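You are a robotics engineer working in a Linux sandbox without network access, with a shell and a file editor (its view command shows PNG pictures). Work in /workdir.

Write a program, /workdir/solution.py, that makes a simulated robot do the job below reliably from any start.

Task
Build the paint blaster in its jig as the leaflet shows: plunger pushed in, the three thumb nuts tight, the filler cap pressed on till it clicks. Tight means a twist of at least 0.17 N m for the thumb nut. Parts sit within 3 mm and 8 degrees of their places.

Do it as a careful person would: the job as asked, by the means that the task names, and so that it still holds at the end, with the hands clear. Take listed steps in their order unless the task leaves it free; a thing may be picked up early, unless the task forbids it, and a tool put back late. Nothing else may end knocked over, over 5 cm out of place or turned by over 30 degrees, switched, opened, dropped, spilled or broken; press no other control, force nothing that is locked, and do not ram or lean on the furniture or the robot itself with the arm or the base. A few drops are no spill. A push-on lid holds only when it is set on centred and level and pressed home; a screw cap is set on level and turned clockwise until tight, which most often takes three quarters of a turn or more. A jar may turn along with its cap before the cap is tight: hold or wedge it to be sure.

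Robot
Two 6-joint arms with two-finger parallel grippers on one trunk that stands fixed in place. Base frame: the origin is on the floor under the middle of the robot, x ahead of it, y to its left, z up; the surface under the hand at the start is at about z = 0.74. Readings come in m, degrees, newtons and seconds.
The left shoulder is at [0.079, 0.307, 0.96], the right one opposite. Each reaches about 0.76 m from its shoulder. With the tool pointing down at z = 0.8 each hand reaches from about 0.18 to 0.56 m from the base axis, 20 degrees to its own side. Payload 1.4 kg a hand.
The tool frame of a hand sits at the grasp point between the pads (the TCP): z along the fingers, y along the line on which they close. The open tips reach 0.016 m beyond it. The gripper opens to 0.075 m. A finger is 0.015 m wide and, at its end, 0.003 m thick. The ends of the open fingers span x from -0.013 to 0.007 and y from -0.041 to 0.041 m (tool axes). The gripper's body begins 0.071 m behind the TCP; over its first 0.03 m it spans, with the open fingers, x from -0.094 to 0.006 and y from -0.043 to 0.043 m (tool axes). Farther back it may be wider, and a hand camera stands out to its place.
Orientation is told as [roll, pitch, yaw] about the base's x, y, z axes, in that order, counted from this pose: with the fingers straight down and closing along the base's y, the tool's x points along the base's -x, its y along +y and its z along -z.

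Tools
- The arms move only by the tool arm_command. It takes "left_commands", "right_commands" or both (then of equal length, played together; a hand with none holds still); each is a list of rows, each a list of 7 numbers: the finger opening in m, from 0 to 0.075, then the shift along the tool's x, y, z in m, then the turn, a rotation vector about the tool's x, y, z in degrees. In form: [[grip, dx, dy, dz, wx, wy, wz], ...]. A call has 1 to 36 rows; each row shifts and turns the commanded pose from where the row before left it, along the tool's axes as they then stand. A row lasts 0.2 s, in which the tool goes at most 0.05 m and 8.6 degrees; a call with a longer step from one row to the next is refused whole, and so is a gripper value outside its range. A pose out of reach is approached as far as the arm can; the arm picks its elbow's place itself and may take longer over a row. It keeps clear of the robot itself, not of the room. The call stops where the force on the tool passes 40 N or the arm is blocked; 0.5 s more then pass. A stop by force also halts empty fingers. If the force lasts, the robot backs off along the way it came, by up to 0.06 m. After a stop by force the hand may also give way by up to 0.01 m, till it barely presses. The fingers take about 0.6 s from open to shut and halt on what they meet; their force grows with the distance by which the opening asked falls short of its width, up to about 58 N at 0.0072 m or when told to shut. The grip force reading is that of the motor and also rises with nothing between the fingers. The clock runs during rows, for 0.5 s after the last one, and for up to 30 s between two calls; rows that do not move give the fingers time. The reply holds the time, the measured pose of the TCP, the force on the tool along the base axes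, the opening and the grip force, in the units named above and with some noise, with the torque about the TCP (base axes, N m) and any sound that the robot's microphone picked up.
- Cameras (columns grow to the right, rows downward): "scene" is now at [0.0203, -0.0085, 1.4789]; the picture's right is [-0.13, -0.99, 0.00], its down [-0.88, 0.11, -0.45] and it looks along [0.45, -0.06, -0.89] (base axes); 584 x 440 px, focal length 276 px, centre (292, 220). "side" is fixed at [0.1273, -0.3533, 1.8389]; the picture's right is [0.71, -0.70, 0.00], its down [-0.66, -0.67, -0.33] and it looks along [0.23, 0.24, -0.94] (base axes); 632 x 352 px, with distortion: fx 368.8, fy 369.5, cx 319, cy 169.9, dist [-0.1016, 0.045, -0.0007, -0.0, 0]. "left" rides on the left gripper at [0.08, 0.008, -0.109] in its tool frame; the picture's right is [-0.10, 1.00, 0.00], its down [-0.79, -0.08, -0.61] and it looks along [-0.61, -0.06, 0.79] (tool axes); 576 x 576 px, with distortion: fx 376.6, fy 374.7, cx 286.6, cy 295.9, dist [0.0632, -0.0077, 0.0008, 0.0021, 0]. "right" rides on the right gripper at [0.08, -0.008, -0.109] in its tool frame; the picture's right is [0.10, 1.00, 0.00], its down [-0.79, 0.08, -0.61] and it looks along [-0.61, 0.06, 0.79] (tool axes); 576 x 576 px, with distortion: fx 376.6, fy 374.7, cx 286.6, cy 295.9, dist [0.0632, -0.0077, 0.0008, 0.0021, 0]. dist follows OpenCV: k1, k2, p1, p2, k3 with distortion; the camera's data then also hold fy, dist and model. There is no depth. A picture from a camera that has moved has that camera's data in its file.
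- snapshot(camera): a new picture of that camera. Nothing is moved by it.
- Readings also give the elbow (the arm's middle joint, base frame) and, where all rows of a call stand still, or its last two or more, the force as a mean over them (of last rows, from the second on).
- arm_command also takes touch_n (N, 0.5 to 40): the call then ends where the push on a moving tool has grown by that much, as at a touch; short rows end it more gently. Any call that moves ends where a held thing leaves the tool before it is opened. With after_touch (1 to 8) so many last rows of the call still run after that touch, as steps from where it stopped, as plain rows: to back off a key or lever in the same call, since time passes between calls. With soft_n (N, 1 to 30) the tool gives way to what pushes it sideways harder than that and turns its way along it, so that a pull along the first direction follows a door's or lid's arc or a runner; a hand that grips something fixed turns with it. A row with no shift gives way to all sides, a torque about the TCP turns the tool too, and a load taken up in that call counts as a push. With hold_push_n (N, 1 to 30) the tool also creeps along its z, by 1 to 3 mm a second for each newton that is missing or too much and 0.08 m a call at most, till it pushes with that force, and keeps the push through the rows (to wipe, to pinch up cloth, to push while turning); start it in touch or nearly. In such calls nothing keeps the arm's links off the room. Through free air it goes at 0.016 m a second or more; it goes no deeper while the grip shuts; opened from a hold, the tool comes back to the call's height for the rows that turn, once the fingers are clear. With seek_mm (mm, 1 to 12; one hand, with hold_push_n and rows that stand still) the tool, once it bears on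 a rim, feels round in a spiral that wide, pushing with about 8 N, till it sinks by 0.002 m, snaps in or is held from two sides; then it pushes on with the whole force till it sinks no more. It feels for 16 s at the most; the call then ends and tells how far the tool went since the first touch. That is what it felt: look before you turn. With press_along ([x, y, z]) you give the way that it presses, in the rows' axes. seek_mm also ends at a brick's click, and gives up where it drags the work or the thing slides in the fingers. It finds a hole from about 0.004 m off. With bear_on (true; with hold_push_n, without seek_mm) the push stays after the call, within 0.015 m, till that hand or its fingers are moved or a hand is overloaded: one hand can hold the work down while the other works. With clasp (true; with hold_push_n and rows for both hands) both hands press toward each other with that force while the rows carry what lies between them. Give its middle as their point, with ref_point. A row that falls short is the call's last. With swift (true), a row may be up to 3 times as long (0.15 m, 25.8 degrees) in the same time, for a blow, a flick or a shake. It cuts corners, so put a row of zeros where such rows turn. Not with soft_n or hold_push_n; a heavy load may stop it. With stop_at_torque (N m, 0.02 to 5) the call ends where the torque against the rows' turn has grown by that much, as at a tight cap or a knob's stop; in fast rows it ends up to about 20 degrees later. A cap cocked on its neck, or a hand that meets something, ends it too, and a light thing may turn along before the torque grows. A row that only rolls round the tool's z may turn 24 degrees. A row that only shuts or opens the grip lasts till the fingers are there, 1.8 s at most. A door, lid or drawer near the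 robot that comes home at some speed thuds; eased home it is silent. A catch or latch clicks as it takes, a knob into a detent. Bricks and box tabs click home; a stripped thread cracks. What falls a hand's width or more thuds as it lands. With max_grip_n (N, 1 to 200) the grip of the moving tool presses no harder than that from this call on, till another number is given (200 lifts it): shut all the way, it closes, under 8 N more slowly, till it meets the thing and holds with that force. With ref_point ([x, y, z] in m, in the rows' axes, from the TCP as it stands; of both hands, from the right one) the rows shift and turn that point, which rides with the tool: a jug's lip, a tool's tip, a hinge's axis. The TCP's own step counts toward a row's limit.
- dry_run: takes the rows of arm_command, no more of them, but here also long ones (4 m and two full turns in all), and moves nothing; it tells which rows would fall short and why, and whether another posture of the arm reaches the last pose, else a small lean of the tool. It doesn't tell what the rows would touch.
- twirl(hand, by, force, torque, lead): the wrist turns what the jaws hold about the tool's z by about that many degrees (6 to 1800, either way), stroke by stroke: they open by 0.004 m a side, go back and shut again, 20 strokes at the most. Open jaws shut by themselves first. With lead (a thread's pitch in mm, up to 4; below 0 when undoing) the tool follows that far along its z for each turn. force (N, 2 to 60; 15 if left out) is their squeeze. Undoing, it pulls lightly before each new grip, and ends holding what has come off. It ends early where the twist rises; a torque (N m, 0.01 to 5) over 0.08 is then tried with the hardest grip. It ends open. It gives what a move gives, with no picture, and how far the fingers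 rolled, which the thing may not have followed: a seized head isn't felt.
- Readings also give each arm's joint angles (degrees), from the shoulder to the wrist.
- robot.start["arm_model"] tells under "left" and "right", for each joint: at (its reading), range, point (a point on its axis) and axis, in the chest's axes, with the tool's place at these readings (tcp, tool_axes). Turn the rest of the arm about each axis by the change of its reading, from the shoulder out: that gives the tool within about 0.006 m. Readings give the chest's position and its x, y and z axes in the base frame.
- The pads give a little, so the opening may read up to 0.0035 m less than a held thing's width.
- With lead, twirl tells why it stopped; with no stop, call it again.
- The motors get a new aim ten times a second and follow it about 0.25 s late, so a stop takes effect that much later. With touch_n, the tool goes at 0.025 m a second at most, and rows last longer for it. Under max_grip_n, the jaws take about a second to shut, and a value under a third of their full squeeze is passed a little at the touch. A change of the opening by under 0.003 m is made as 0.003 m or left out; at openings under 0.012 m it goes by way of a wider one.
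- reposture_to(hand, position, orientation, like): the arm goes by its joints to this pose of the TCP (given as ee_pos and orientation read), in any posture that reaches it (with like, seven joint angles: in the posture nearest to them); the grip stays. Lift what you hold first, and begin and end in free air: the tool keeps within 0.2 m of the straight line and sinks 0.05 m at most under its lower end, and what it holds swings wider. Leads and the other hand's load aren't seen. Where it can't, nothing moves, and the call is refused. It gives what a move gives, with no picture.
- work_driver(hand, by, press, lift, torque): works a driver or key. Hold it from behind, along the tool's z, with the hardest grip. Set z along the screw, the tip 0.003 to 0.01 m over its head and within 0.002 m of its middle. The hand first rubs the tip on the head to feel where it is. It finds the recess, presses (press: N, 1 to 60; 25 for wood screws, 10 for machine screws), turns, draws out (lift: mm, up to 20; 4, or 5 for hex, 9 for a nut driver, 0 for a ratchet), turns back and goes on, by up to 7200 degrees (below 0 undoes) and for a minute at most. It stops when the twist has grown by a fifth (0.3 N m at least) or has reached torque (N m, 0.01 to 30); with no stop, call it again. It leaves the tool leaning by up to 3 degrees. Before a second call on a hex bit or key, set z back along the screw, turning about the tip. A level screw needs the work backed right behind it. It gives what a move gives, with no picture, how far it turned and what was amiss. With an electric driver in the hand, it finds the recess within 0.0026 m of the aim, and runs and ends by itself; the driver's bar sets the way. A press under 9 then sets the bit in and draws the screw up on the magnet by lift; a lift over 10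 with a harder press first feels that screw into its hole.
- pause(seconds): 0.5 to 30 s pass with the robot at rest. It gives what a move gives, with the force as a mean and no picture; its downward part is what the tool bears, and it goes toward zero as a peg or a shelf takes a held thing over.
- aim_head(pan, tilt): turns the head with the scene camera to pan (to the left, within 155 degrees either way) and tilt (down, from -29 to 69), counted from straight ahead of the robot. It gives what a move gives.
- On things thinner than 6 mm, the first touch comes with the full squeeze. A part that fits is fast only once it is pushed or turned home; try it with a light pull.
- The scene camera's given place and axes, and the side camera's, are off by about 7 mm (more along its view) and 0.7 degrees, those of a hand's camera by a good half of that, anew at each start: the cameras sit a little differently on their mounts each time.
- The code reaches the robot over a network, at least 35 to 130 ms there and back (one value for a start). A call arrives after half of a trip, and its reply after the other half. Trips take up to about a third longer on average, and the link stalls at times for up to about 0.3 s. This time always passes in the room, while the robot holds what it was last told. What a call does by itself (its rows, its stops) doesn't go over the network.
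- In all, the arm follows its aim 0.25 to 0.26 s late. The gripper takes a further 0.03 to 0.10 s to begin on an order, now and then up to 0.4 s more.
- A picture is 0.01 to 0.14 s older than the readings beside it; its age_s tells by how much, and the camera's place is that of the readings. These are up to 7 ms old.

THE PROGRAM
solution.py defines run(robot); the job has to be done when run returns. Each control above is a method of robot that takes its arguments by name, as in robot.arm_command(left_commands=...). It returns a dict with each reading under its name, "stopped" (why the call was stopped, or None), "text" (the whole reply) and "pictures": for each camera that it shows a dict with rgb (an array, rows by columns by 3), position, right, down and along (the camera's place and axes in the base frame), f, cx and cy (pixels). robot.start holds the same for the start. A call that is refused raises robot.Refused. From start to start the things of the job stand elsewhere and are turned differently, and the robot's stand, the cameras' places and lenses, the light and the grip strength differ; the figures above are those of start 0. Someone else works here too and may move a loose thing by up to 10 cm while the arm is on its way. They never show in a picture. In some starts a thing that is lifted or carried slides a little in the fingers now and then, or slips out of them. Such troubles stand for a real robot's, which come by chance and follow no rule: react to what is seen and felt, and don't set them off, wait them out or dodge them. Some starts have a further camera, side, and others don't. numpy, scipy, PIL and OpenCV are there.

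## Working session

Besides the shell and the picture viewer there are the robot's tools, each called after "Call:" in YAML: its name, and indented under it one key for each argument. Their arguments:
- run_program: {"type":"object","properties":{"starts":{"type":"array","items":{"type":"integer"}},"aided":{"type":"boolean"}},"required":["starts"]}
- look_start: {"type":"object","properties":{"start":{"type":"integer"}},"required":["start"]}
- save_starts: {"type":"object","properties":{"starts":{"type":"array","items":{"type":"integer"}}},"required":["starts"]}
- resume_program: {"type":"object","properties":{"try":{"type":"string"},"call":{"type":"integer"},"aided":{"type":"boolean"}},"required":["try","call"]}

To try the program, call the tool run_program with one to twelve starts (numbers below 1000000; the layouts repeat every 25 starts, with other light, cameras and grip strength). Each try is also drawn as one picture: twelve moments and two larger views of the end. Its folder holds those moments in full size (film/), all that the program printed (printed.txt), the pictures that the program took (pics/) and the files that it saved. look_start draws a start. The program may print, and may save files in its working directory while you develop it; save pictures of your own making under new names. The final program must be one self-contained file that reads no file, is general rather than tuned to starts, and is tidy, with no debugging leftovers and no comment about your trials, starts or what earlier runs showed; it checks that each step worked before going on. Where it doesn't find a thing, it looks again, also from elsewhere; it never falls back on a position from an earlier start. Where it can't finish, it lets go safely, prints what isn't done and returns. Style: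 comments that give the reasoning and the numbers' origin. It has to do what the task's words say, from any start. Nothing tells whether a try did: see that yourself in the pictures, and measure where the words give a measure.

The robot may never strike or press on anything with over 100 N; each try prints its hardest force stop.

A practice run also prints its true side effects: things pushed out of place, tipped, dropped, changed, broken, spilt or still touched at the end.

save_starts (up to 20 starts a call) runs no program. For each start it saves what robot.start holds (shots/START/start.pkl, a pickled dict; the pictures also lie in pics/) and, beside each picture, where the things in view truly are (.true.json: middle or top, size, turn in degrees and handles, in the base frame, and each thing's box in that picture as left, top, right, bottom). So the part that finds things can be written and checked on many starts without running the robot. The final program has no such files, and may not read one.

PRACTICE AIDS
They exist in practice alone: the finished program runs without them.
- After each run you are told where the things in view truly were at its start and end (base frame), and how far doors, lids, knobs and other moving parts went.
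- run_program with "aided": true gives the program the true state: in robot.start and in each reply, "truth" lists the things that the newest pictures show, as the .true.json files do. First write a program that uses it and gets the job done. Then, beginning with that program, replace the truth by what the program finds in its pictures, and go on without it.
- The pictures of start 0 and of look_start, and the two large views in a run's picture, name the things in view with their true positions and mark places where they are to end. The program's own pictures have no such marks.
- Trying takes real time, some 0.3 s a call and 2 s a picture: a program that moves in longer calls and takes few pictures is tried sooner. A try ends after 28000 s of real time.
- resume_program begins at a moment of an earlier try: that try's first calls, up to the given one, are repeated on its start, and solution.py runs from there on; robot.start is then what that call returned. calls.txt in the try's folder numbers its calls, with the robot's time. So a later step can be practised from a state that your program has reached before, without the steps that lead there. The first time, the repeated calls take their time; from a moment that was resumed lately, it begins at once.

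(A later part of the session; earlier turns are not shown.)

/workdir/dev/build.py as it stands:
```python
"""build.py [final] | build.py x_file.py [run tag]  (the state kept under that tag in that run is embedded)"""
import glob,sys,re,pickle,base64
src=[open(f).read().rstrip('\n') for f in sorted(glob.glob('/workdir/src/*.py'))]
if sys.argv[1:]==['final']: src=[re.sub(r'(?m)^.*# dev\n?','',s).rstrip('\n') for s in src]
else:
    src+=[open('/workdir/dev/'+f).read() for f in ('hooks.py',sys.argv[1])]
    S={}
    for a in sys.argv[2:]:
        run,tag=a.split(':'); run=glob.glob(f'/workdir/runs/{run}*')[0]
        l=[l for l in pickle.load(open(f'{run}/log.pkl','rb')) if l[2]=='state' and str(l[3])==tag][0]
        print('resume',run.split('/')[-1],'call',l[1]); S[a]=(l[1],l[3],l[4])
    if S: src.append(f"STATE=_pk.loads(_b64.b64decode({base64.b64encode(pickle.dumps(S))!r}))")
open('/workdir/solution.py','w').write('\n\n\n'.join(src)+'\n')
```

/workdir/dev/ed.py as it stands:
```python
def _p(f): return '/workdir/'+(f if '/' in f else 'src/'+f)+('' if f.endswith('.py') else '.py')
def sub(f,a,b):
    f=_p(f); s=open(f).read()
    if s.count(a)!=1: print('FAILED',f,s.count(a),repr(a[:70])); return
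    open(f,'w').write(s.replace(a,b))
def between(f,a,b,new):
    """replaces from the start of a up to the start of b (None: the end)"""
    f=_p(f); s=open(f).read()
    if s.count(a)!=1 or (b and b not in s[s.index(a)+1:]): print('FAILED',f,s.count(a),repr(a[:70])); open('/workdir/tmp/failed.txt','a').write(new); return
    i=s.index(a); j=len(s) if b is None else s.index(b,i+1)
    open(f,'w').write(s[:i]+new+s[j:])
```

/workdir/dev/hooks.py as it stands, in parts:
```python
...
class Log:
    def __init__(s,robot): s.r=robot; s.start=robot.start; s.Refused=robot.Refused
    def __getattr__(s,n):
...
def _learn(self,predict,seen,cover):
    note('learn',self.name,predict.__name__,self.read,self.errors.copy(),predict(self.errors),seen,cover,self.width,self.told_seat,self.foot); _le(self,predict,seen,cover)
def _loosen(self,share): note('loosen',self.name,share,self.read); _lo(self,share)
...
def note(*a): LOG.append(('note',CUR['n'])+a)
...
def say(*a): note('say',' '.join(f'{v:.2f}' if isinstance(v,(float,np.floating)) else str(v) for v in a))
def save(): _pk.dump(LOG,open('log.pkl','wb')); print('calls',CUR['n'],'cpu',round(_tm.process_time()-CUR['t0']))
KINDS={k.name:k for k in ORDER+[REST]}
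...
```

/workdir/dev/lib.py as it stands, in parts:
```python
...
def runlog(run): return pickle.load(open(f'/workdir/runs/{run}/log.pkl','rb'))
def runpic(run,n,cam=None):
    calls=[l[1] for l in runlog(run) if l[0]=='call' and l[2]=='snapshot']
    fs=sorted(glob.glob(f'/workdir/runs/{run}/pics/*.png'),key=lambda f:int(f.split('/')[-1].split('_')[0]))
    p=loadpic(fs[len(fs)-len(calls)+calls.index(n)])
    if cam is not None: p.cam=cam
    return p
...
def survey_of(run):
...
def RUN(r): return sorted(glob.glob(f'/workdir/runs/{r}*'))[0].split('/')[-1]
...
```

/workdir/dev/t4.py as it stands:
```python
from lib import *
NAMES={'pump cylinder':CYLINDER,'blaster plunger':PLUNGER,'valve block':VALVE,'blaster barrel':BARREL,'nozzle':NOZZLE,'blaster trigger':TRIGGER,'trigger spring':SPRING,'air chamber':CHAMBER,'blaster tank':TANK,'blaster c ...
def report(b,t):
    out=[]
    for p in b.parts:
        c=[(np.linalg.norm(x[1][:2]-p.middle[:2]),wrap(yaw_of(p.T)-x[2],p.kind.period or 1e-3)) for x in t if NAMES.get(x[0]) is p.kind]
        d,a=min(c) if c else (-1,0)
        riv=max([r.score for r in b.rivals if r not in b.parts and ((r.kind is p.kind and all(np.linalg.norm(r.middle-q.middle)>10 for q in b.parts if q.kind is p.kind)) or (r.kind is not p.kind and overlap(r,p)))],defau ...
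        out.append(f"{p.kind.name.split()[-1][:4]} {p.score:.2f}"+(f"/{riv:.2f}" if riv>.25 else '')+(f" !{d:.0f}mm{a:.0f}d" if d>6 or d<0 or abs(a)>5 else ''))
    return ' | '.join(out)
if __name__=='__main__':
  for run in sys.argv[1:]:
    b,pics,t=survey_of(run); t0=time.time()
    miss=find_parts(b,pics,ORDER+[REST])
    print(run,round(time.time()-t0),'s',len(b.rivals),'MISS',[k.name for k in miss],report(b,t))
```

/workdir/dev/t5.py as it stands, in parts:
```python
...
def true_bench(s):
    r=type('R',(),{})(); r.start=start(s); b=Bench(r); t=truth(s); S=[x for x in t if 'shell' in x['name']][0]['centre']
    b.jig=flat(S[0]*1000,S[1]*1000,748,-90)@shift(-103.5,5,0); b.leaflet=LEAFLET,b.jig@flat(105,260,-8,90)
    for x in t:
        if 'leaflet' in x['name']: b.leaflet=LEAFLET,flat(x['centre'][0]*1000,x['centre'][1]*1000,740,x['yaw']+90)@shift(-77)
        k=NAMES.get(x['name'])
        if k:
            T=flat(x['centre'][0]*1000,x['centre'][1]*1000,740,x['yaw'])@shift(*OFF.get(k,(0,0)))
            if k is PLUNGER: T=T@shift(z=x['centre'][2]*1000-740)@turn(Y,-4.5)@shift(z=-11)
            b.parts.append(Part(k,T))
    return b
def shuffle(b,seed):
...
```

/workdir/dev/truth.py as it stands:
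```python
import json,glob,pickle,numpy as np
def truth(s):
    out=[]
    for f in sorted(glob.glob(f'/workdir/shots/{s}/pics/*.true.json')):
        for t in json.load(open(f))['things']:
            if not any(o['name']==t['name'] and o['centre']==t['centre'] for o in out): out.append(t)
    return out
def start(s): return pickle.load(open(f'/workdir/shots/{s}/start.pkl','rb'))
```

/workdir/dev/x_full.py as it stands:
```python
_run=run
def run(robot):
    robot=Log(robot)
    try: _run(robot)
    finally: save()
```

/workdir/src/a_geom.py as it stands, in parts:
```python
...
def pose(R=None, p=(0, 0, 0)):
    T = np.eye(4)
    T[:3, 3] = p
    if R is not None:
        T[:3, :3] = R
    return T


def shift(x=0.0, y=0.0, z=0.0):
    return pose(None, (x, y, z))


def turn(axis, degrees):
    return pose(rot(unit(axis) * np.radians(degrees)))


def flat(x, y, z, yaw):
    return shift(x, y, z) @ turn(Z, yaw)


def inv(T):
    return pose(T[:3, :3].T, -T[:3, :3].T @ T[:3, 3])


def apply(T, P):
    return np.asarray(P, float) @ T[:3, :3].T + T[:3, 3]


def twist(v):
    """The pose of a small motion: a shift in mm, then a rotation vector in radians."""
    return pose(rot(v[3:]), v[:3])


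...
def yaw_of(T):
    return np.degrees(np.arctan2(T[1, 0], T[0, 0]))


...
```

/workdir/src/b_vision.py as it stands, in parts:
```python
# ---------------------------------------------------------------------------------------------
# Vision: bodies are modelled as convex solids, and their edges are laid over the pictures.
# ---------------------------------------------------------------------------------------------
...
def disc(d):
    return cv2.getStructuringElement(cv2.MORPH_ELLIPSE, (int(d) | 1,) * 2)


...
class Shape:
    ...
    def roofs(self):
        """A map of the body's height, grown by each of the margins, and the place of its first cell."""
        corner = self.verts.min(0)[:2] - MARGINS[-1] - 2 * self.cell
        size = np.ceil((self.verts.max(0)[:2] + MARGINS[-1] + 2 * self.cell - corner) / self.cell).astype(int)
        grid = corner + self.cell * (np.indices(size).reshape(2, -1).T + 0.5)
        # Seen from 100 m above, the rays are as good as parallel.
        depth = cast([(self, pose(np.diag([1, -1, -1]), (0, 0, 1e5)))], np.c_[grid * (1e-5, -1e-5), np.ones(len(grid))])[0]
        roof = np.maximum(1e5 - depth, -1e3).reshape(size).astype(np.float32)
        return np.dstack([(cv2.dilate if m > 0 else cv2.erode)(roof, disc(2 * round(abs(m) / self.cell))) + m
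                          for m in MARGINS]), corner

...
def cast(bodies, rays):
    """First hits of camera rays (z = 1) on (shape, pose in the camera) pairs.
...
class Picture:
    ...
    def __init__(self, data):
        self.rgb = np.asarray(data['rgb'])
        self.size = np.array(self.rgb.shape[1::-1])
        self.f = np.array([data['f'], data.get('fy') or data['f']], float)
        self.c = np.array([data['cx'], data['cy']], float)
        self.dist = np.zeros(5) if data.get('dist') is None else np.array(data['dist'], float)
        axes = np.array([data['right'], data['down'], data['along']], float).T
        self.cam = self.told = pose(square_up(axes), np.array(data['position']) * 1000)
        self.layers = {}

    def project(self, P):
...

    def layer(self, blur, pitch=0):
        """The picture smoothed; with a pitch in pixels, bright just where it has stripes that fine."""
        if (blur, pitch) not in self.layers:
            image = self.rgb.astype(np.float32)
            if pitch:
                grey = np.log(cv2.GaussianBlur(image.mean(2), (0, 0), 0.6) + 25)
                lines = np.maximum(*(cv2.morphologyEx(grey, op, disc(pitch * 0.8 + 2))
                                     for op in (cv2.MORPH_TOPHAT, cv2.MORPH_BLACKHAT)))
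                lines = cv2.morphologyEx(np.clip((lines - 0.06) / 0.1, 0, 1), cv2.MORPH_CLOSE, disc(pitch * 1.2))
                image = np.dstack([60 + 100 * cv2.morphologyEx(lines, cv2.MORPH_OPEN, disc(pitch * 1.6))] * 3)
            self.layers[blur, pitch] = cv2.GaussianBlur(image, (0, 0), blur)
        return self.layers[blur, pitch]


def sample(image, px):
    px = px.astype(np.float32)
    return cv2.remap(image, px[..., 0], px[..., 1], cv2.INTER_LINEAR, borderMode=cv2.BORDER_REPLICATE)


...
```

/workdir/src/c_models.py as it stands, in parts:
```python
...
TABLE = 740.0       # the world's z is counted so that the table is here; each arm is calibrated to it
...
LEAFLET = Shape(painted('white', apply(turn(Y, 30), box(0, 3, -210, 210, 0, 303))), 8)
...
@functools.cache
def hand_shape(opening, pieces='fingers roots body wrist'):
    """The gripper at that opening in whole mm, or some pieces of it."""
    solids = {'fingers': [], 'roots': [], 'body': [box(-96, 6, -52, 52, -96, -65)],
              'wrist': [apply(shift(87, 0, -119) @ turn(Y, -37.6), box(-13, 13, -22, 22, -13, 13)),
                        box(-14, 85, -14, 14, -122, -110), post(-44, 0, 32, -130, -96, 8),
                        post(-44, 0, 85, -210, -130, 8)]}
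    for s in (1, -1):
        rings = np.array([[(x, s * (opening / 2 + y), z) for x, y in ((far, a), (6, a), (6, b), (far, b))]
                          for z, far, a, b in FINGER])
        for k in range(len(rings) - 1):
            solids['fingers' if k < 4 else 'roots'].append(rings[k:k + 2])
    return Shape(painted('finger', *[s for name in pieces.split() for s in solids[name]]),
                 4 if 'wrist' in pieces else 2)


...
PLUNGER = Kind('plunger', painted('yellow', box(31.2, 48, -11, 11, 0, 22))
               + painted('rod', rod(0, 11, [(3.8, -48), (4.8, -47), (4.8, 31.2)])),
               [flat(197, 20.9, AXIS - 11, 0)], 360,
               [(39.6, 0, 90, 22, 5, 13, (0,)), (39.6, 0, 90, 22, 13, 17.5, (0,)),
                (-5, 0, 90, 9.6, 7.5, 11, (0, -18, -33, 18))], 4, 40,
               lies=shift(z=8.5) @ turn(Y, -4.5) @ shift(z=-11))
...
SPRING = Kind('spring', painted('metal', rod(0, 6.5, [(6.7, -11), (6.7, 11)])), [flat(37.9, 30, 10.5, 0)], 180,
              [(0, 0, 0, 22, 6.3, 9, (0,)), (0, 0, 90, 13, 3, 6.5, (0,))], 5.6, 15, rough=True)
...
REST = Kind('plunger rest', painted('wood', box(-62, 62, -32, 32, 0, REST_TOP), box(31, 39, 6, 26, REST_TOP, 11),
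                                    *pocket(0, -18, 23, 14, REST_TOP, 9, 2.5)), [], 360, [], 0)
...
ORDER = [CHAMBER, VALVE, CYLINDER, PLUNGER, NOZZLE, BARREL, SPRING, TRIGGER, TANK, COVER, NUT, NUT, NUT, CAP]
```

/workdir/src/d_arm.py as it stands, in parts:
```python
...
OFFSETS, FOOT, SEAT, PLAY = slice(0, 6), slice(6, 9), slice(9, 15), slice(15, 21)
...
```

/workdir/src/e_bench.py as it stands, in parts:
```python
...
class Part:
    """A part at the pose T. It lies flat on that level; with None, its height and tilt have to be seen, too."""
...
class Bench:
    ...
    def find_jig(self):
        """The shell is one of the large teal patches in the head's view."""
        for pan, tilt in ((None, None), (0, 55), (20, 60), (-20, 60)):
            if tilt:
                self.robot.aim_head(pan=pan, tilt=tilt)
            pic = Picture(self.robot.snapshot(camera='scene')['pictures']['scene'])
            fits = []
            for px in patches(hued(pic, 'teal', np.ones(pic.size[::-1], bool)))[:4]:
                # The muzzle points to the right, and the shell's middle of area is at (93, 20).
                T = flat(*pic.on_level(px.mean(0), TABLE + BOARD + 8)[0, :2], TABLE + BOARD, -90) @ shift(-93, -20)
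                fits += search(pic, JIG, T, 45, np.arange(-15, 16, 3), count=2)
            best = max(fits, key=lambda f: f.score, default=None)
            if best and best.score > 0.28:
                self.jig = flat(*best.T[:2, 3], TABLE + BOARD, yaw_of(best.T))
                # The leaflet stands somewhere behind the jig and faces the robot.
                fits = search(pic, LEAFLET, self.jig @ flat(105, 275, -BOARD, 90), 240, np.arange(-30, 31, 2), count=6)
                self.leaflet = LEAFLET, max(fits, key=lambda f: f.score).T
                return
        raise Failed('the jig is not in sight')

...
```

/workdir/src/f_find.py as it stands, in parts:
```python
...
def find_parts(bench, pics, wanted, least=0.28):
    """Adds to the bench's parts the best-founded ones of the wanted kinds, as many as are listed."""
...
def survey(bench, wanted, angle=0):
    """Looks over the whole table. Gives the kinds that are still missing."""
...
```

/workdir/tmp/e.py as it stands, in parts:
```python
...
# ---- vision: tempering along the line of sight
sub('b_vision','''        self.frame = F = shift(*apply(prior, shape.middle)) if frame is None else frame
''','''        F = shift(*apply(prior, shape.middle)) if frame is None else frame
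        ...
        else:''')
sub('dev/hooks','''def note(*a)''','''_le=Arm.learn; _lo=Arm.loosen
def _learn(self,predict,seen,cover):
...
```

```bash
cd /workdir/dev; cat > replay.py <<'E'
"""replay.py run...: the survey of a logged run through the present code (cached up to the pictures)"""
from t4 import *
from truth import start
import os
class Done(Exception): pass
class Replay:
    Refused=ZeroDivisionError
    def __init__(s,run):
        s.run=run; s.L=[l for l in runlog(run) if l[0]=='call']; s.n=0
        st=[l for l in runlog(run) if l[2]=='start']
        s.start=dict(st[0][3]) if st else dict(start(int(run.split('start')[1])%25))
        s.fs=sorted(glob.glob(f'/workdir/runs/{run}/pics/*.png'),key=lambda f:int(f.split('/')[-1].split('_')[0]))
        s.start['pictures']={f.split('_')[-1][:-4]:s.load(f) for f in s.fs if f.split('/')[-1].startswith('000')}
        s.fs=s.fs[len(s.fs)-sum(l[2]=='snapshot' for l in s.L):]
    def load(s,f): return dict(json.load(open(f.replace('.png','.json'))),rgb=cv2.imread(f)[:,:,::-1].copy())
    def __getattr__(s,name):
        def g(**k):
            l=s.L[s.n]
            if l[2]!=name or k.get('camera')!=l[3].get('camera'): raise Done(f'{l[1]} {l[2]} {name}')
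            s.n+=1; r=dict(l[4])
            if name=='snapshot': r['pictures']={k['camera']:dict(s.load(s.fs.pop(0)),call=l[1])}
            return r
        return g
def logged_survey(run):
    """bench and pictures as the run had them, from its notes"""
    L=runlog(run); r=Replay(run); b=Bench(r); st=[l for l in L if l[2]=='state']
    end=[l[1] for l in L if l[2]=='say' and l[3].startswith(('FOUND','BORE','bore'))][0]
    b.jig=st[0][4]['jig']; b.leaflet=LEAFLET,st[0][4]['leaf']; pics=[]
    for l in L:
        if l[0]=='call' and l[1]<=end and l[2]=='snapshot' and l[3]['camera']!='scene':
            f=[x for x in L if x[2]=='fit' and x[3]==l[1]]
            a=st[0][4]['arms'][l[3]['camera']=='right']
            p=runpic(run,l[1],f[-1][5]); p.call=l[1]
            p.hand=hand_shape(75,'fingers roots body'),p.cam@inv(a['told_seat']@twist(a['errors'][SEAT])); pics.append(p)
    t={}
    for l in L:
        if l[0]=='call' and l[1]<=end:
            for x in l[4].get('truth') or []: t[x['name'],str(x['centre'])]=x
    t=list(t.values())
    if not t:
        from truth import truth; t=truth(int(run.split('start')[1])%25)
    S=[x for x in t if 'shell' in x['name']][0]['centre']
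    M=b.jig@inv(flat(S[0]*1000,S[1]*1000,748,-90)@shift(-103.5,5,0))
    return b,pics[:18],[(x['name'],apply(M,np.array(x['centre'])*1000),x['yaw']+yaw_of(M),x['tilt']) for x in t]
if __name__=='__main__':
  import lib
  lib.find_bore=lambda *a:None
  for run in sys.argv[1:]:
    run=RUN(run); b,pics,t=survey_of(run) if run.startswith('013') else logged_survey(run); t0=time.time()
    find_parts(b,pics,[REST],0.45); miss=find_parts(b,pics,ORDER)
    print(run,round(time.time()-t0),'s',len(b.rivals),'MISS',[k.name for k in miss],report(b,t),[(p.kind.name,p.level) for p in b.parts if p.level!=TABLE],flush=True)
E
ls ../runs | grep 013; (python replay.py 023_start58 013_start0 013_start1 > ../tmp/r1.txt 2>&1 &) ; python replay.py 023_start53 $(ls ../runs | grep 013 | tail -n +3); sleep 5; cat ../tmp/r1.txt
```

```text
013_start26
013_start27
013_start30
013_start34
013_start37
013_start39
013_start41
013_start44
023_start53 35 s 58 MISS ['nozzle'] rest 0.74 !3mm-180d | cham 0.84/0.31 | nut 0.79/0.31 | nut 0.79/0.29 | nut 0.79/0.29 | trig 0.73 | cyli 0.70/0.55 | cap 0.64/0.43 | cove 0.59/0.37 | bloc 0.58 | tank 0.57/0.36 | barr 0.55/0.55 | plun 0.48/0.53 | spri 0.44/0.29 []
013_start30 20 s 36 MISS ['cover'] rest 0.73 !3mm-180d | nut 0.84/0.38 | nut 0.82/0.38 | nut 0.80/0.38 | cyli 0.78/0.51 | cham 0.77 | trig 0.72 | cap 0.72/0.42 | nozz 0.71/0.42 | plun 0.67/0.50 | barr 0.65/0.51 | tank 0.61/0.32 | bloc 0.60/0.37 | spri 0.58/0.38 []
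013_start34 33 s 54 MISS [] rest 0.71 !2mm-180d | cham 0.79 | cap 0.79/0.43 | trig 0.78 | nut 0.76/0.37 | nut 0.76/0.37 | nut 0.72/0.37 | nozz 0.70/0.43 | cyli 0.68/0.44 | cove 0.67/0.30 | bloc 0.65 | barr 0.63/0.45 | tank 0.60/0.30 | plun 0.53/0.45 !5mm6d | spri 0.51/0.37 []
013_start37 41 s 54 MISS [] rest 0.72 !5mm-180d | nut 0.83/0.31 | nut 0.82/0.31 | nut 0.80/0.31 | cham 0.74/0.36 | cap 0.73/0.38 | barr 0.71/0.50 | trig 0.71 | cyli 0.70/0.45 !7mm-180d | bloc 0.67 | nozz 0.64/0.42 | cove 0.62 | tank 0.60/0.37 | plun 0.45/0.50 | spri 0.43/0.31 !3mm18d []
013_start39 35 s 39 MISS [] rest 0.69 !-1mm0d | nut 0.82/0.28 | nut 0.80/0.28 | cap 0.77/0.47 | nut 0.76/0.28 | cyli 0.70/0.41 | trig 0.70 | barr 0.68/0.49 | cham 0.67 | nozz 0.63/0.47 | tank 0.61/0.33 | plun 0.60/0.49 | bloc 0.58/0.29 | cove 0.53/0.35 | spri 0.36/0.31 []
013_start41 32 s 40 MISS ['thumb nut'] rest 0.61 !-1mm0d | cham 0.82 | nut 0.81/0.30 | nut 0.80/0.30 | cap 0.73/0.41 | trig 0.72 | bloc 0.71 | nozz 0.70/0.41 | cyli 0.69/0.43 | barr 0.68/0.43 | tank 0.59/0.27 | cove 0.59 | plun 0.58/0.36 !7mm1d | spri 0.56/0.30 !7mm13d [('plunger', None)]
013_start44 40 s 50 MISS [] rest 0.72 !6mm-180d | nut 0.80/0.32 | nut 0.79/0.32 | nut 0.77/0.32 | trig 0.74 | cyli 0.73/0.39 | cap 0.72/0.27 | cham 0.71 | nozz 0.68 | bloc 0.62/0.33 | tank 0.59/0.35 !8mm-1d | plun 0.58/0.47 | cove 0.55 !8mm0d | spri 0.51/0.32 | barr 0.43/0.47 !514mm76d []
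023_start58 34 s 45 MISS [] rest 0.70 !1mm180d | nut 0.84/0.26 | nut 0.81 | cham 0.81 | nut 0.76 | trig 0.68 | plun 0.67/0.45 | nozz 0.63/0.26 | barr 0.62/0.45 | cyli 0.60/0.43 !10mm-0d | cove 0.60/0.30 | cap 0.55/0.30 | tank 0.52/0.33 | bloc 0.52/0.39 | spri 0.36 !3mm-5d [('spring', 745.0)]
Traceback (most recent call last):
  File "/workdir/dev/replay.py", line 49, in <module>
    run=RUN(run); b,pics,t=survey_of(run) if run.startswith('013') else logged_survey(run); t0=time.time()
  File "/workdir/dev/lib.py", line 85, in RUN
    def RUN(r): return sorted(glob.glob(f'/workdir/runs/{r}*'))[0].split('/')[-1]
                       ~~~~~~~~~~~~~~~~~~~~~~~~~~~~~~~~~~~~~~~~^^^
IndexError: list index out of range
```

```bash
cd /workdir/dev; python - <<'E'
from ed import *
sub('dev/t5','''            if k is PLUNGER: T=T@shift(z=x['centre'][2]*1000-740)@turn(Y,-4.5)@shift(z=-11)
            b.parts.append(Part(k,T))''','''            if k is PLUNGER: T=T@shift(z=x['centre'][2]*1000-740)@turn(Y,-4.5)@shift(z=-11)
            if k is REST: T=T@turn(Z,180)
            b.parts.append(Part(k,T,None if k is PLUNGER else 745 if k is SPRING and x['centre'][2]>.749 else 740))''')
sub('dev/t5','''    return b
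def shuffle''','''    if s==8: b.parts.append(Part(REST,flat(680,280,740,56)))
    return b
def shuffle''')
E
(python t5.py "range(0,12)" > ../tmp/r1.txt 2>&1 &) ; python t5.py "range(12,25)"; sleep 20; cat ../tmp/r1.txt; cd ..; python dev/build.py x_full.py
```

```text
12 13 cha:R10>L20 blo:R0>L20 cyl:R35(1.6) plu:P(240,60,50)79>L35>R20 noz:L0>L28 bar:R0>L20 spr:P(180,60,-50)8>L28 tri:L41(1.4)>L0 tan:L28 cov:L10 nut:L28 nut:L35 nut:R0>L0 cap:H(240,100,0)44>R46(1.5)
13 12 cha:L-12 blo:R20 cyl:R0 plu:L20 noz:R0 bar:R-24>R10 spr:L10 tri:R20 tan:L20 cov:L0>L0 nut:L10 nut:R0 nut:L28>L0 cap:L28
14 10 cha:L20 blo:R10>R28 cyl:R20>R20 plu:P(180,100,25)58>L35>R28 noz:R20 bar:R28(1.5) spr:P(120,60,25)40>L35(1.4) tri:R46>L10 tan:L20>R35 cov:L28 nut:L20 nut:R10 nut:R0>L0 cap:R35
15 20 cha:R10 blo:R10 cyl:R10>R0 plu:L28>R10 noz:R0>R0 bar:R0 spr:L10 tri:R20 tan:L-24(1.3) cov:L0>L0 nut:L-24>L0 nut:R28 nut:R-24>R10 cap:R35
16 7 cha:R20 blo:R46>R20 cyl:R10 plu:L35>R0 noz:R41>R10 bar:R46(2.3) spr:L20 tri:R20 tan:L46(1.3) cov:L28 nut:L28 nut:R10 nut:R20 cap:R28
17 11 cha:R28 blo:L0 cyl:R20 plu:L35 noz:R0>R10 bar:R41(2.0) spr:L10 tri:L35>L0 tan:L35(1.5) cov:L0 nut:L0 nut:R10 nut:R20>L0 cap:R35
18 8 cha:R20 blo:R20 cyl:R10>R10 plu:L46>R10 noz:R10 bar:R35(1.7) spr:L41(1.6) tri:R20 tan:H(270,30,0)12>H(270,60,0)10>R46(1.4) cov:L28(2.0) nut:L28 nut:R10 nut:R20 cap:R28
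19 10 cha:L28 blo:L28 cyl:R41>L20 plu:P(210,100,25)53>L35 noz:R20 bar:R0>L0 spr:L10 tri:L0 tan:L20 cov:L0 nut:L0 nut:R20 nut:R0>L0 cap:L20
20 15 cha:R35 blo:R0>L20 cyl:P(90,30,50)47>L28 plu:P(180,100,0)44>L28>R10 noz:R0>L20 bar:R0>L0 spr:L10 tri:R35>L0 tan:L20 cov:L0 nut:R0>L0 nut:R20 nut:R0>L0 cap:L28
21 12 cha:L0 blo:R28 cyl:R20>R10 plu:L10>R10 noz:R-12>R10 bar:R20 spr:L28>L10 tri:R41>L0 tan:L35(1.6) cov:L0 nut:L0 nut:R10 nut:R35>L0 cap:R35
22 11 cha:R41>L0 blo:R0>L10 cyl:H(180,100,0)51>R35(1.5) plu:L46>R20 noz:P(120,30,-25)26>P(90,100,0)1>L35(1.3) bar:R10>L20 spr:L10 tri:L0>L0 tan:L41>L28 cov:L0 nut:L20 nut:L28 nut:R0>L0 cap:R0>L28
23 9 cha:R20 blo:R28>R10 cyl:R28 plu:P(150,60,0)45>L0>R20 noz:R10>R0 bar:R0 spr:L10 tri:R10 tan:H(180,100,0)41>L35 cov:L0>L20 nut:L10 nut:R0 nut:R10 cap:R28
24 10 cha:R10 blo:R10 cyl:R0>R0 plu:L46>R0 noz:R0 bar:R0 spr:L28 tri:L10 tan:R41>R20 cov:L0>L20 nut:L10 nut:R0 nut:R10 cap:R20
0 13 cha:R28 blo:R10 cyl:R20>R0 plu:L28>R10 noz:R0 bar:R0 spr:R41(1.6) tri:R41>R0 tan:L10>R20 cov:L28 nut:L20 nut:R0 nut:R0 cap:R20
1 13 cha:R0 blo:R10 cyl:R0(1.4) plu:L10>R28 noz:R-24>R0 bar:R0 spr:L10 tri:P(210,60,0)6>R10 tan:L10>R20 cov:L0>L20 nut:R10 nut:R0 nut:R0 cap:R0
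2 9 cha:R20 blo:R28 cyl:R46(1.4)>R10 plu:L-24>R41 noz:R10 bar:R20 spr:L20 tri:R20 tan:L28>L41 cov:L0>L35 nut:L28 nut:R10 nut:L0 cap:R28
3 9 cha:L35 blo:R28>L20 cyl:R41(1.6) plu:H(210,60,0)30>P(330,30,50)64>L46>R20 noz:L28 bar:R0>L20 spr:L10 tri:R20>L0 tan:L46(2.0) cov:L10 nut:L10 nut:L28 nut:L20 cap:L28
4 11 cha:R20 blo:R0>R20 cyl:P(0,0,-50)49>R35(1.4) plu:L0>R20 noz:R35>R10 bar:R10 spr:L35>L10 tri:R46>R20 tan:L28 cov:L10 nut:R0>L10 nut:R10 nut:R20 cap:R28
5 16 cha:R10 blo:R10 cyl:P(120,30,0)9>R0 plu:L35 noz:R-24>R0 bar:R0 spr:L20(1.4) tri:R-24>R10 tan:L20 cov:L0 nut:L35 nut:R0 nut:R20 cap:R20
6 10 cha:R35 blo:R20 cyl:R0 plu:L28>R0 noz:R0 bar:R0 spr:L35>L10 tri:R10 tan:L41 cov:L20(1.5) nut:L10 nut:R0 nut:R10 cap:R20
7 34 cha:R28 blo:R46>R10 cyl:R0>R0 plu:FAIL the pl noz:R0>R0 bar:R0 spr:L10 tri:R0(1.5) tan:L-12>R20 cov:L0>L20 nut:R0>L10 nut:R0 nut:R28 cap:R20
8 10 cha:R28 blo:R20 cyl:P(180,100,50)89>R28>R0 plu:L10>R20 noz:R0 bar:R10 spr:L46>L10 tri:R20 tan:L28>L28 cov:L10 nut:L10 nut:R10 nut:R20 cap:R28
9 13 cha:R0 blo:R10 cyl:R28>R0 plu:P(180,100,25)23>L0>R20 noz:R0>R0 bar:R0 spr:L10 tri:R-24>R0 tan:L35 cov:L20 nut:R10 nut:R0 nut:R0 cap:R-24
10 21 cha:R28 blo:R20 cyl:R0>R0 plu:L35>R10 noz:R-12>R0 bar:R0>L0 spr:L10 tri:R0>L0 tan:L10 cov:L0 nut:L28 nut:R0 nut:L-24 cap:R28
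11 8 cha:R20 blo:R20 cyl:R-24>R0 plu:L41>R10 noz:R10 bar:P(150,100,0)62>R10 spr:L28(1.5) tri:R20 tan:L41 cov:L10 nut:L20 nut:R10 nut:R20 cap:R28
```

Call:
run_program:
  starts: [100,101,102,107,108,112,114,124]
  aided: true

```text
start 100: the simulator could not run this start; take another

start 101: the simulator could not run this start; take another

start 102: the program did not end by itself; ended at 68 s after 39 calls; force stops 0; side effects: none; picture: runs/024_start102/film.png
truly, at the start (base frame, m): pump cylinder middle [0.6, -0.335, 0.754], turned 72.0 degrees; blaster plunger middle [0.594, 0.433, 0.75], turned -95.0 degrees; valve block middle [0.444, -0.454, 0.753], turned 97.0 degrees; blaster barrel middle [0.488, -0.302, 0.748], turned 6.0 degrees; nozzle middle [0.352, -0.375, 0.749], turned -126.0 degrees; blaster trigger middle [0.418, -0.264, 0.746], turned -164.0 degrees; trigger spring middle [0.509, 0.146, 0.746], turned -169.0 degrees; air chamber middle [0.455, -0.374, 0.753], turned -59.0 degrees; blaster tank middle [0.598, 0.181, 0.761], turned -156.0 degrees; blaster cover middle [0.396, 0.302, 0.754], turned -103.0 degrees; filler cap middle [0.359, -0.263, 0.746], turned -113.0 degrees; thumb nut middle [0.344, 0.139, 0.745], turned -11.0 degrees; thumb nut middle [0.311, -0.051, 0.745], turned -37.0 degrees; thumb nut middle [0.346, -0.137, 0.745], turned 109.0 degrees; studded blaster shell middle [0.475, -0.034, 0.771], turned -90.0 degrees
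truly, at the end (base frame, m): pump cylinder middle [0.6, -0.335, 0.754], turned 72.0 degrees; blaster plunger middle [0.594, 0.433, 0.75], turned -95.0 degrees; valve block middle [0.444, -0.454, 0.753], turned 97.0 degrees; blaster barrel middle [0.488, -0.302, 0.748], turned 6.0 degrees; nozzle middle [0.352, -0.375, 0.749], turned -126.0 degrees; blaster trigger middle [0.418, -0.264, 0.746], turned -164.0 degrees; trigger spring middle [0.509, 0.146, 0.746], turned -169.0 degrees; air chamber middle [0.455, -0.374, 0.753], turned -59.0 degrees; blaster tank middle [0.598, 0.181, 0.761], turned -156.0 degrees; blaster cover middle [0.396, 0.302, 0.754], turned -103.0 degrees; filler cap middle [0.359, -0.263, 0.746], turned -113.0 degrees; thumb nut middle [0.344, 0.139, 0.745], turned -11.0 degrees; thumb nut middle [0.311, -0.051, 0.745], turned -37.0 degrees; thumb nut middle [0.346, -0.137, 0.745], turned 109.0 degrees; studded blaster shell middle [0.475, -0.034, 0.771], turned -90.0 degrees

start 107: the simulator could not run this start; take another

start 108: the simulator could not run this start; take another

start 112: the simulator could not run this start; take another

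start 114: the simulator could not run this start; take another

start 124: the simulator could not run this start; take another
```

```bash
cd /workdir; ls runs | tail -10; for d in runs/024*; do echo $d; ls $d; cat $d/printed.txt | tail -5; tail -3 $d/calls.txt | cut -c1-200; done; free -m; dmesg 2>/dev/null | tail -5; cat /sys/fs/cgroup/memory.max /sys/fs/cgroup/memory.peak /sys/fs/cgroup/memory.events 2>/dev/null; ps aux --sort=-rss | head -8; df -h /workdir /tmp
```

```text
023_start53
023_start58
024_start100
024_start101
024_start102
024_start107
024_start108
024_start112
024_start114
024_start124
runs/024_start100
pics
printed.txt
solution.py
runs/024_start101
pics
printed.txt
solution.py
runs/024_start102
calls.txt
film
film.png
pics
printed.txt
solution.py
37 64.7 s snapshot
38 68.1 s arm_command
39 68.2 s snapshot
runs/024_start107
pics
printed.txt
solution.py
runs/024_start108
pics
printed.txt
solution.py
runs/024_start112
pics
printed.txt
solution.py
runs/024_start114
pics
printed.txt
solution.py
runs/024_start124
pics
printed.txt
solution.py
               total        used        free      shared  buff/cache   available
Mem:            3984         292        3769          13          93        3691
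Swap:              0           0           0
USER       PID %CPU %MEM    VSZ   RSS TTY      STAT START   TIME COMMAND
root         1  0.3  0.3  69260 14684 ?        S<Ll 14:47   1:08 /process_api --firecracker-init --addr 0.0.0.0:2024 --max-ws-buffer-size 32768 --block-local-connections --log-vsock-port 5002 --control-vsock-port 5001 --listen-vsock-port 2024 --tcp-readiness-only --auth-required
agent    22844  0.0  0.1   7112  4228 ?        R    20:33   0:00 ps aux --sort=-rss
agent      431  0.0  0.0   6068  3556 ?        Ss   14:47   0:00 bash /dev/fd/3
agent    22795  0.0  0.0   6068  3292 ?        S    20:33   0:00 bash /dev/fd/3
agent    22845  0.0  0.0   7696  3248 ?        S    20:33   0:00 head -8
agent    22796  0.0  0.0   5808  3060 ?        S    20:33   0:00 bash /dev/fd/3
Filesystem      Size  Used Avail Use% Mounted on
/dev/vda        252G  2.5G   79G   4% /
/dev/vda        252G  2.5G   79G   4% /tail: cannot open 'runs/024_start100/calls.txt' for reading: No such file or directory
tail: cannot open 'runs/024_start101/calls.txt' for reading: No such file or directory
tail: cannot open 'runs/024_start107/calls.txt' for reading: No such file or directory
tail: cannot open 'runs/024_start108/calls.txt' for reading: No such file or directory
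tail: cannot open 'runs/024_start112/calls.txt' for reading: No such file or directory
tail: cannot open 'runs/024_start114/calls.txt' for reading: No such file or directory
tail: cannot open 'runs/024_start124/calls.txt' for reading: No such file or directory
```

```bash
cd /workdir/dev; python - <<'E'
from ed import *
between('dev/replay','''            l=s.L[s.n]''','''            if name=='snapshot': r['pic''','''            nxt=[i for i in range(s.n,len(s.L)) if s.L[i][2]=='snapshot'][0]
            if name!='snapshot': return dict(s.L[nxt-1][4])
            l=s.L[nxt]; s.n=nxt+1; r=dict(l[4])
            if k.get('camera')!=l[3].get('camera'): raise Done(f'{l[1]} {l[2]} {name}')
''')
E
python mem.py
```

```text
import 85 MB peak; now 85
log 100 MB peak; now 97
park 104 MB peak; now 101
jig 161 MB peak; now 124
17 snapshot snapshot
survey 213 MB peak; now 134Traceback (most recent call last):
  File "/workdir/dev/mem.py", line 11, in <module>
    p=b.loose(CHAMBER)[0]; s=holds(b,p,b.jig@CHAMBER.seats[0],True); plan(b,p,s); m('plan')
      ~~~~~~~~~~~~~~~~^^^
IndexError: list index out of range
```

```bash
cd /workdir/dev; python - <<'E'
from ed import *
sub('dev/mem','''try: survey(b,ORDER)
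except Done as e: print(e)
''','''b,pics,t=logged_survey(run)
import lib; lib.find_bore=lambda *a:None
find_parts(b,pics,[REST],0.45); find_parts(b,pics,ORDER); print(sum(len(p.layers) for p in pics),collections.Counter(k for p in pics for k in p.layers)); m('found'); del pics
''')
E
python mem.py
```

```text
import 85 MB peak; now 85
log 100 MB peak; now 97
park 104 MB peak; now 101
jig 161 MB peak; now 124
202 Counter({(0.9, 0): 18, (0.6, 0): 18, (1.2, 0): 18, (np.float64(0.8), 0): 17, (0.6, 3): 13, (np.float64(0.8), 3): 11, (np.float64(0.8), 4): 11, (0.6, 4): 10, (np.float64(1.3), 0): 9, (np.float64(1.9), 0): 8, (np.float64(1.5), 0): 8, (0.6, 5): 6, (np.float64(1.6), 0): 5, (np.float64(1.7), 0): 5, (np.float64(0.8), 5): 5, (np.float64(2.3), 0): 4, (np.float64(1.4), 0): 4, (np.float64(2.1), 0): 3, (np.float64(2.0), 0): 3, (np.float64(2.2), 0): 3, (np.float64(2.8), 0): 3, (np.float64(2.4), 0): 3, (np.float64(1.8), 0): 3, (np.float64(3.0), 0): 2, (np.float64(1.1), 0): 2, (np.float64(2.5), 0): 2, (np.float64(2.6), 0): 2, (np.float64(2.7), 0): 1, (np.float64(1.0), 0): 1, (1.2, 4): 1, (np.float64(0.8), 2): 1, (0.6, 2): 1, (np.float64(2.9), 0): 1})
found 945 MB peak; now 909
survey 945 MB peak; now 466
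plan 945 MB peak; now 466
plan pump cylinder 945 MB peak; now 466
plan plunger 945 MB peak; now 466
plan tank 945 MB peak; now 467
plan cover 945 MB peak; now 467
plan thumb nut 945 MB peak; now 467
hooks 945 MB peak; now 468
hooks 945 MB peak; now 469
```

```bash
cd /workdir/dev; python - <<'E'
from ed import *
sub('b_vision','''        self.layers = {}
''','')
between('b_vision','    def layer(self','def sample','''    @functools.lru_cache(8)
    def layer(self, blur, pitch=0):
        """The picture smoothed; with a pitch in pixels, bright just where it has stripes that fine."""
        image = self.rgb.astype(np.float32)
        if pitch:
            grey = np.log(cv2.GaussianBlur(image.mean(2), (0, 0), 0.6) + 25)
            lines = np.maximum(*(cv2.morphologyEx(grey, op, disc(pitch * 0.8 + 2))
                                 for op in (cv2.MORPH_TOPHAT, cv2.MORPH_BLACKHAT)))
            lines = cv2.morphologyEx(np.clip((lines - 0.06) / 0.1, 0, 1), cv2.MORPH_CLOSE, disc(pitch * 1.2))
            image = np.dstack([60 + 100 * cv2.morphologyEx(lines, cv2.MORPH_OPEN, disc(pitch * 1.6))] * 3)
        return cv2.GaussianBlur(image, (0, 0), blur)


''')
sub('dev/mem',"print(sum(len(p.layers) for p in pics),collections.Counter(k for p in pics for k in p.layers)); ","")
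sub('dev/hooks',"print('calls',CUR['n'],'cpu',round(_tm.process_time()-CUR['t0']))","print('calls',CUR['n'],'cpu',round(_tm.process_time()-CUR['t0']),'MB',__import__('resource').getrusage(0).ru_maxrss//1024)")
sub('dev/hooks',"s.Refused=robot.Refused","s.Refused=robot.Refused; note('start',{a:b for a,b in s.start.items() if a!='pictures'})")
E
time python mem.py; cat > prof.py <<'E'
from replay import *
import cProfile,pstats,lib
lib.find_bore=lambda *a:None
b,pics,t=logged_survey('023_start58')
cProfile.run("find_parts(b,pics,[REST],0.45); find_parts(b,pics,ORDER)",'/workdir/tmp/prof')
pstats.Stats('/workdir/tmp/prof').sort_stats('tottime').print_stats(12)
E
python prof.py | tail -20 | cut -c1-150
```

```text
import 85 MB peak; now 85
log 100 MB peak; now 97
park 104 MB peak; now 101
jig 164 MB peak; now 130
found 213 MB peak; now 171
survey 213 MB peak; now 171
plan 323 MB peak; now 193
plan pump cylinder 323 MB peak; now 193
plan plunger 323 MB peak; now 194
plan tank 323 MB peak; now 194
plan cover 323 MB peak; now 194
plan thumb nut 323 MB peak; now 194
hooks 323 MB peak; now 211
hooks 323 MB peak; now 208
         8284765 function calls (8284757 primitive calls) in 49.231 seconds

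   Ordered by: internal time
   List reduced from 290 to 12 due to restriction <12>

   ncalls  tottime  percall  cumtime  percall filename:lineno(function)
      148    6.118    0.041   37.276    0.252 /workdir/src/b_vision.py:369(search)
   336291    4.103    0.000    4.103    0.000 {method 'reduce' of 'numpy.ufunc' objects}
    63026    3.642    0.000    4.236    0.000 /workdir/src/b_vision.py:169(project)
    16898    3.263    0.000    5.364    0.000 /workdir/src/b_vision.py:285(likeness)
     7107    2.839    0.000    4.786    0.001 /workdir/src/b_vision.py:123(cast)
     8592    2.509    0.000   10.005    0.001 /workdir/src/b_vision.py:293(match)
    55133    2.132    0.000    2.132    0.000 {built-in method numpy._core._multiarray_umath.c_einsum}
     7065    2.108    0.000   10.396    0.001 /workdir/src/b_vision.py:220(__init__)
      659    1.252    0.002    1.252    0.002 {GaussianBlur}
      162    1.218    0.008    2.948    0.018 /workdir/src/b_vision.py:411(hued)
    25776    1.026    0.000    1.026    0.000 {remap}


real	0m54.400s
user	0m53.446s
sys	0m1.344s
```

```bash
cd /workdir/dev; python - <<'E'
from ed import *
sub('b_vision','''        depth = cast([(self, pose(np.diag([1, -1, -1]), (0, 0, 1e5)))], np.c_[grid * (1e-5, -1e-5), np.ones(len(grid))])[0]
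''','''        above, rays = pose(np.diag([1, -1, -1]), (0, 0, 1e5)), np.c_[grid * (1e-5, -1e-5), np.ones(len(grid))]
        depth = np.concatenate([cast([(self, above)], some)[0] for some in np.array_split(rays, 16)])
''')
E
python mem.py | tail -8; cd ..; python dev/build.py x_full.py; rm -rf runs/024*
```

```text
plan 219 MB peak; now 184
plan pump cylinder 219 MB peak; now 184
plan plunger 219 MB peak; now 184
plan tank 219 MB peak; now 184
plan cover 219 MB peak; now 184
plan thumb nut 219 MB peak; now 184
hooks 219 MB peak; now 211
hooks 315 MB peak; now 208
```

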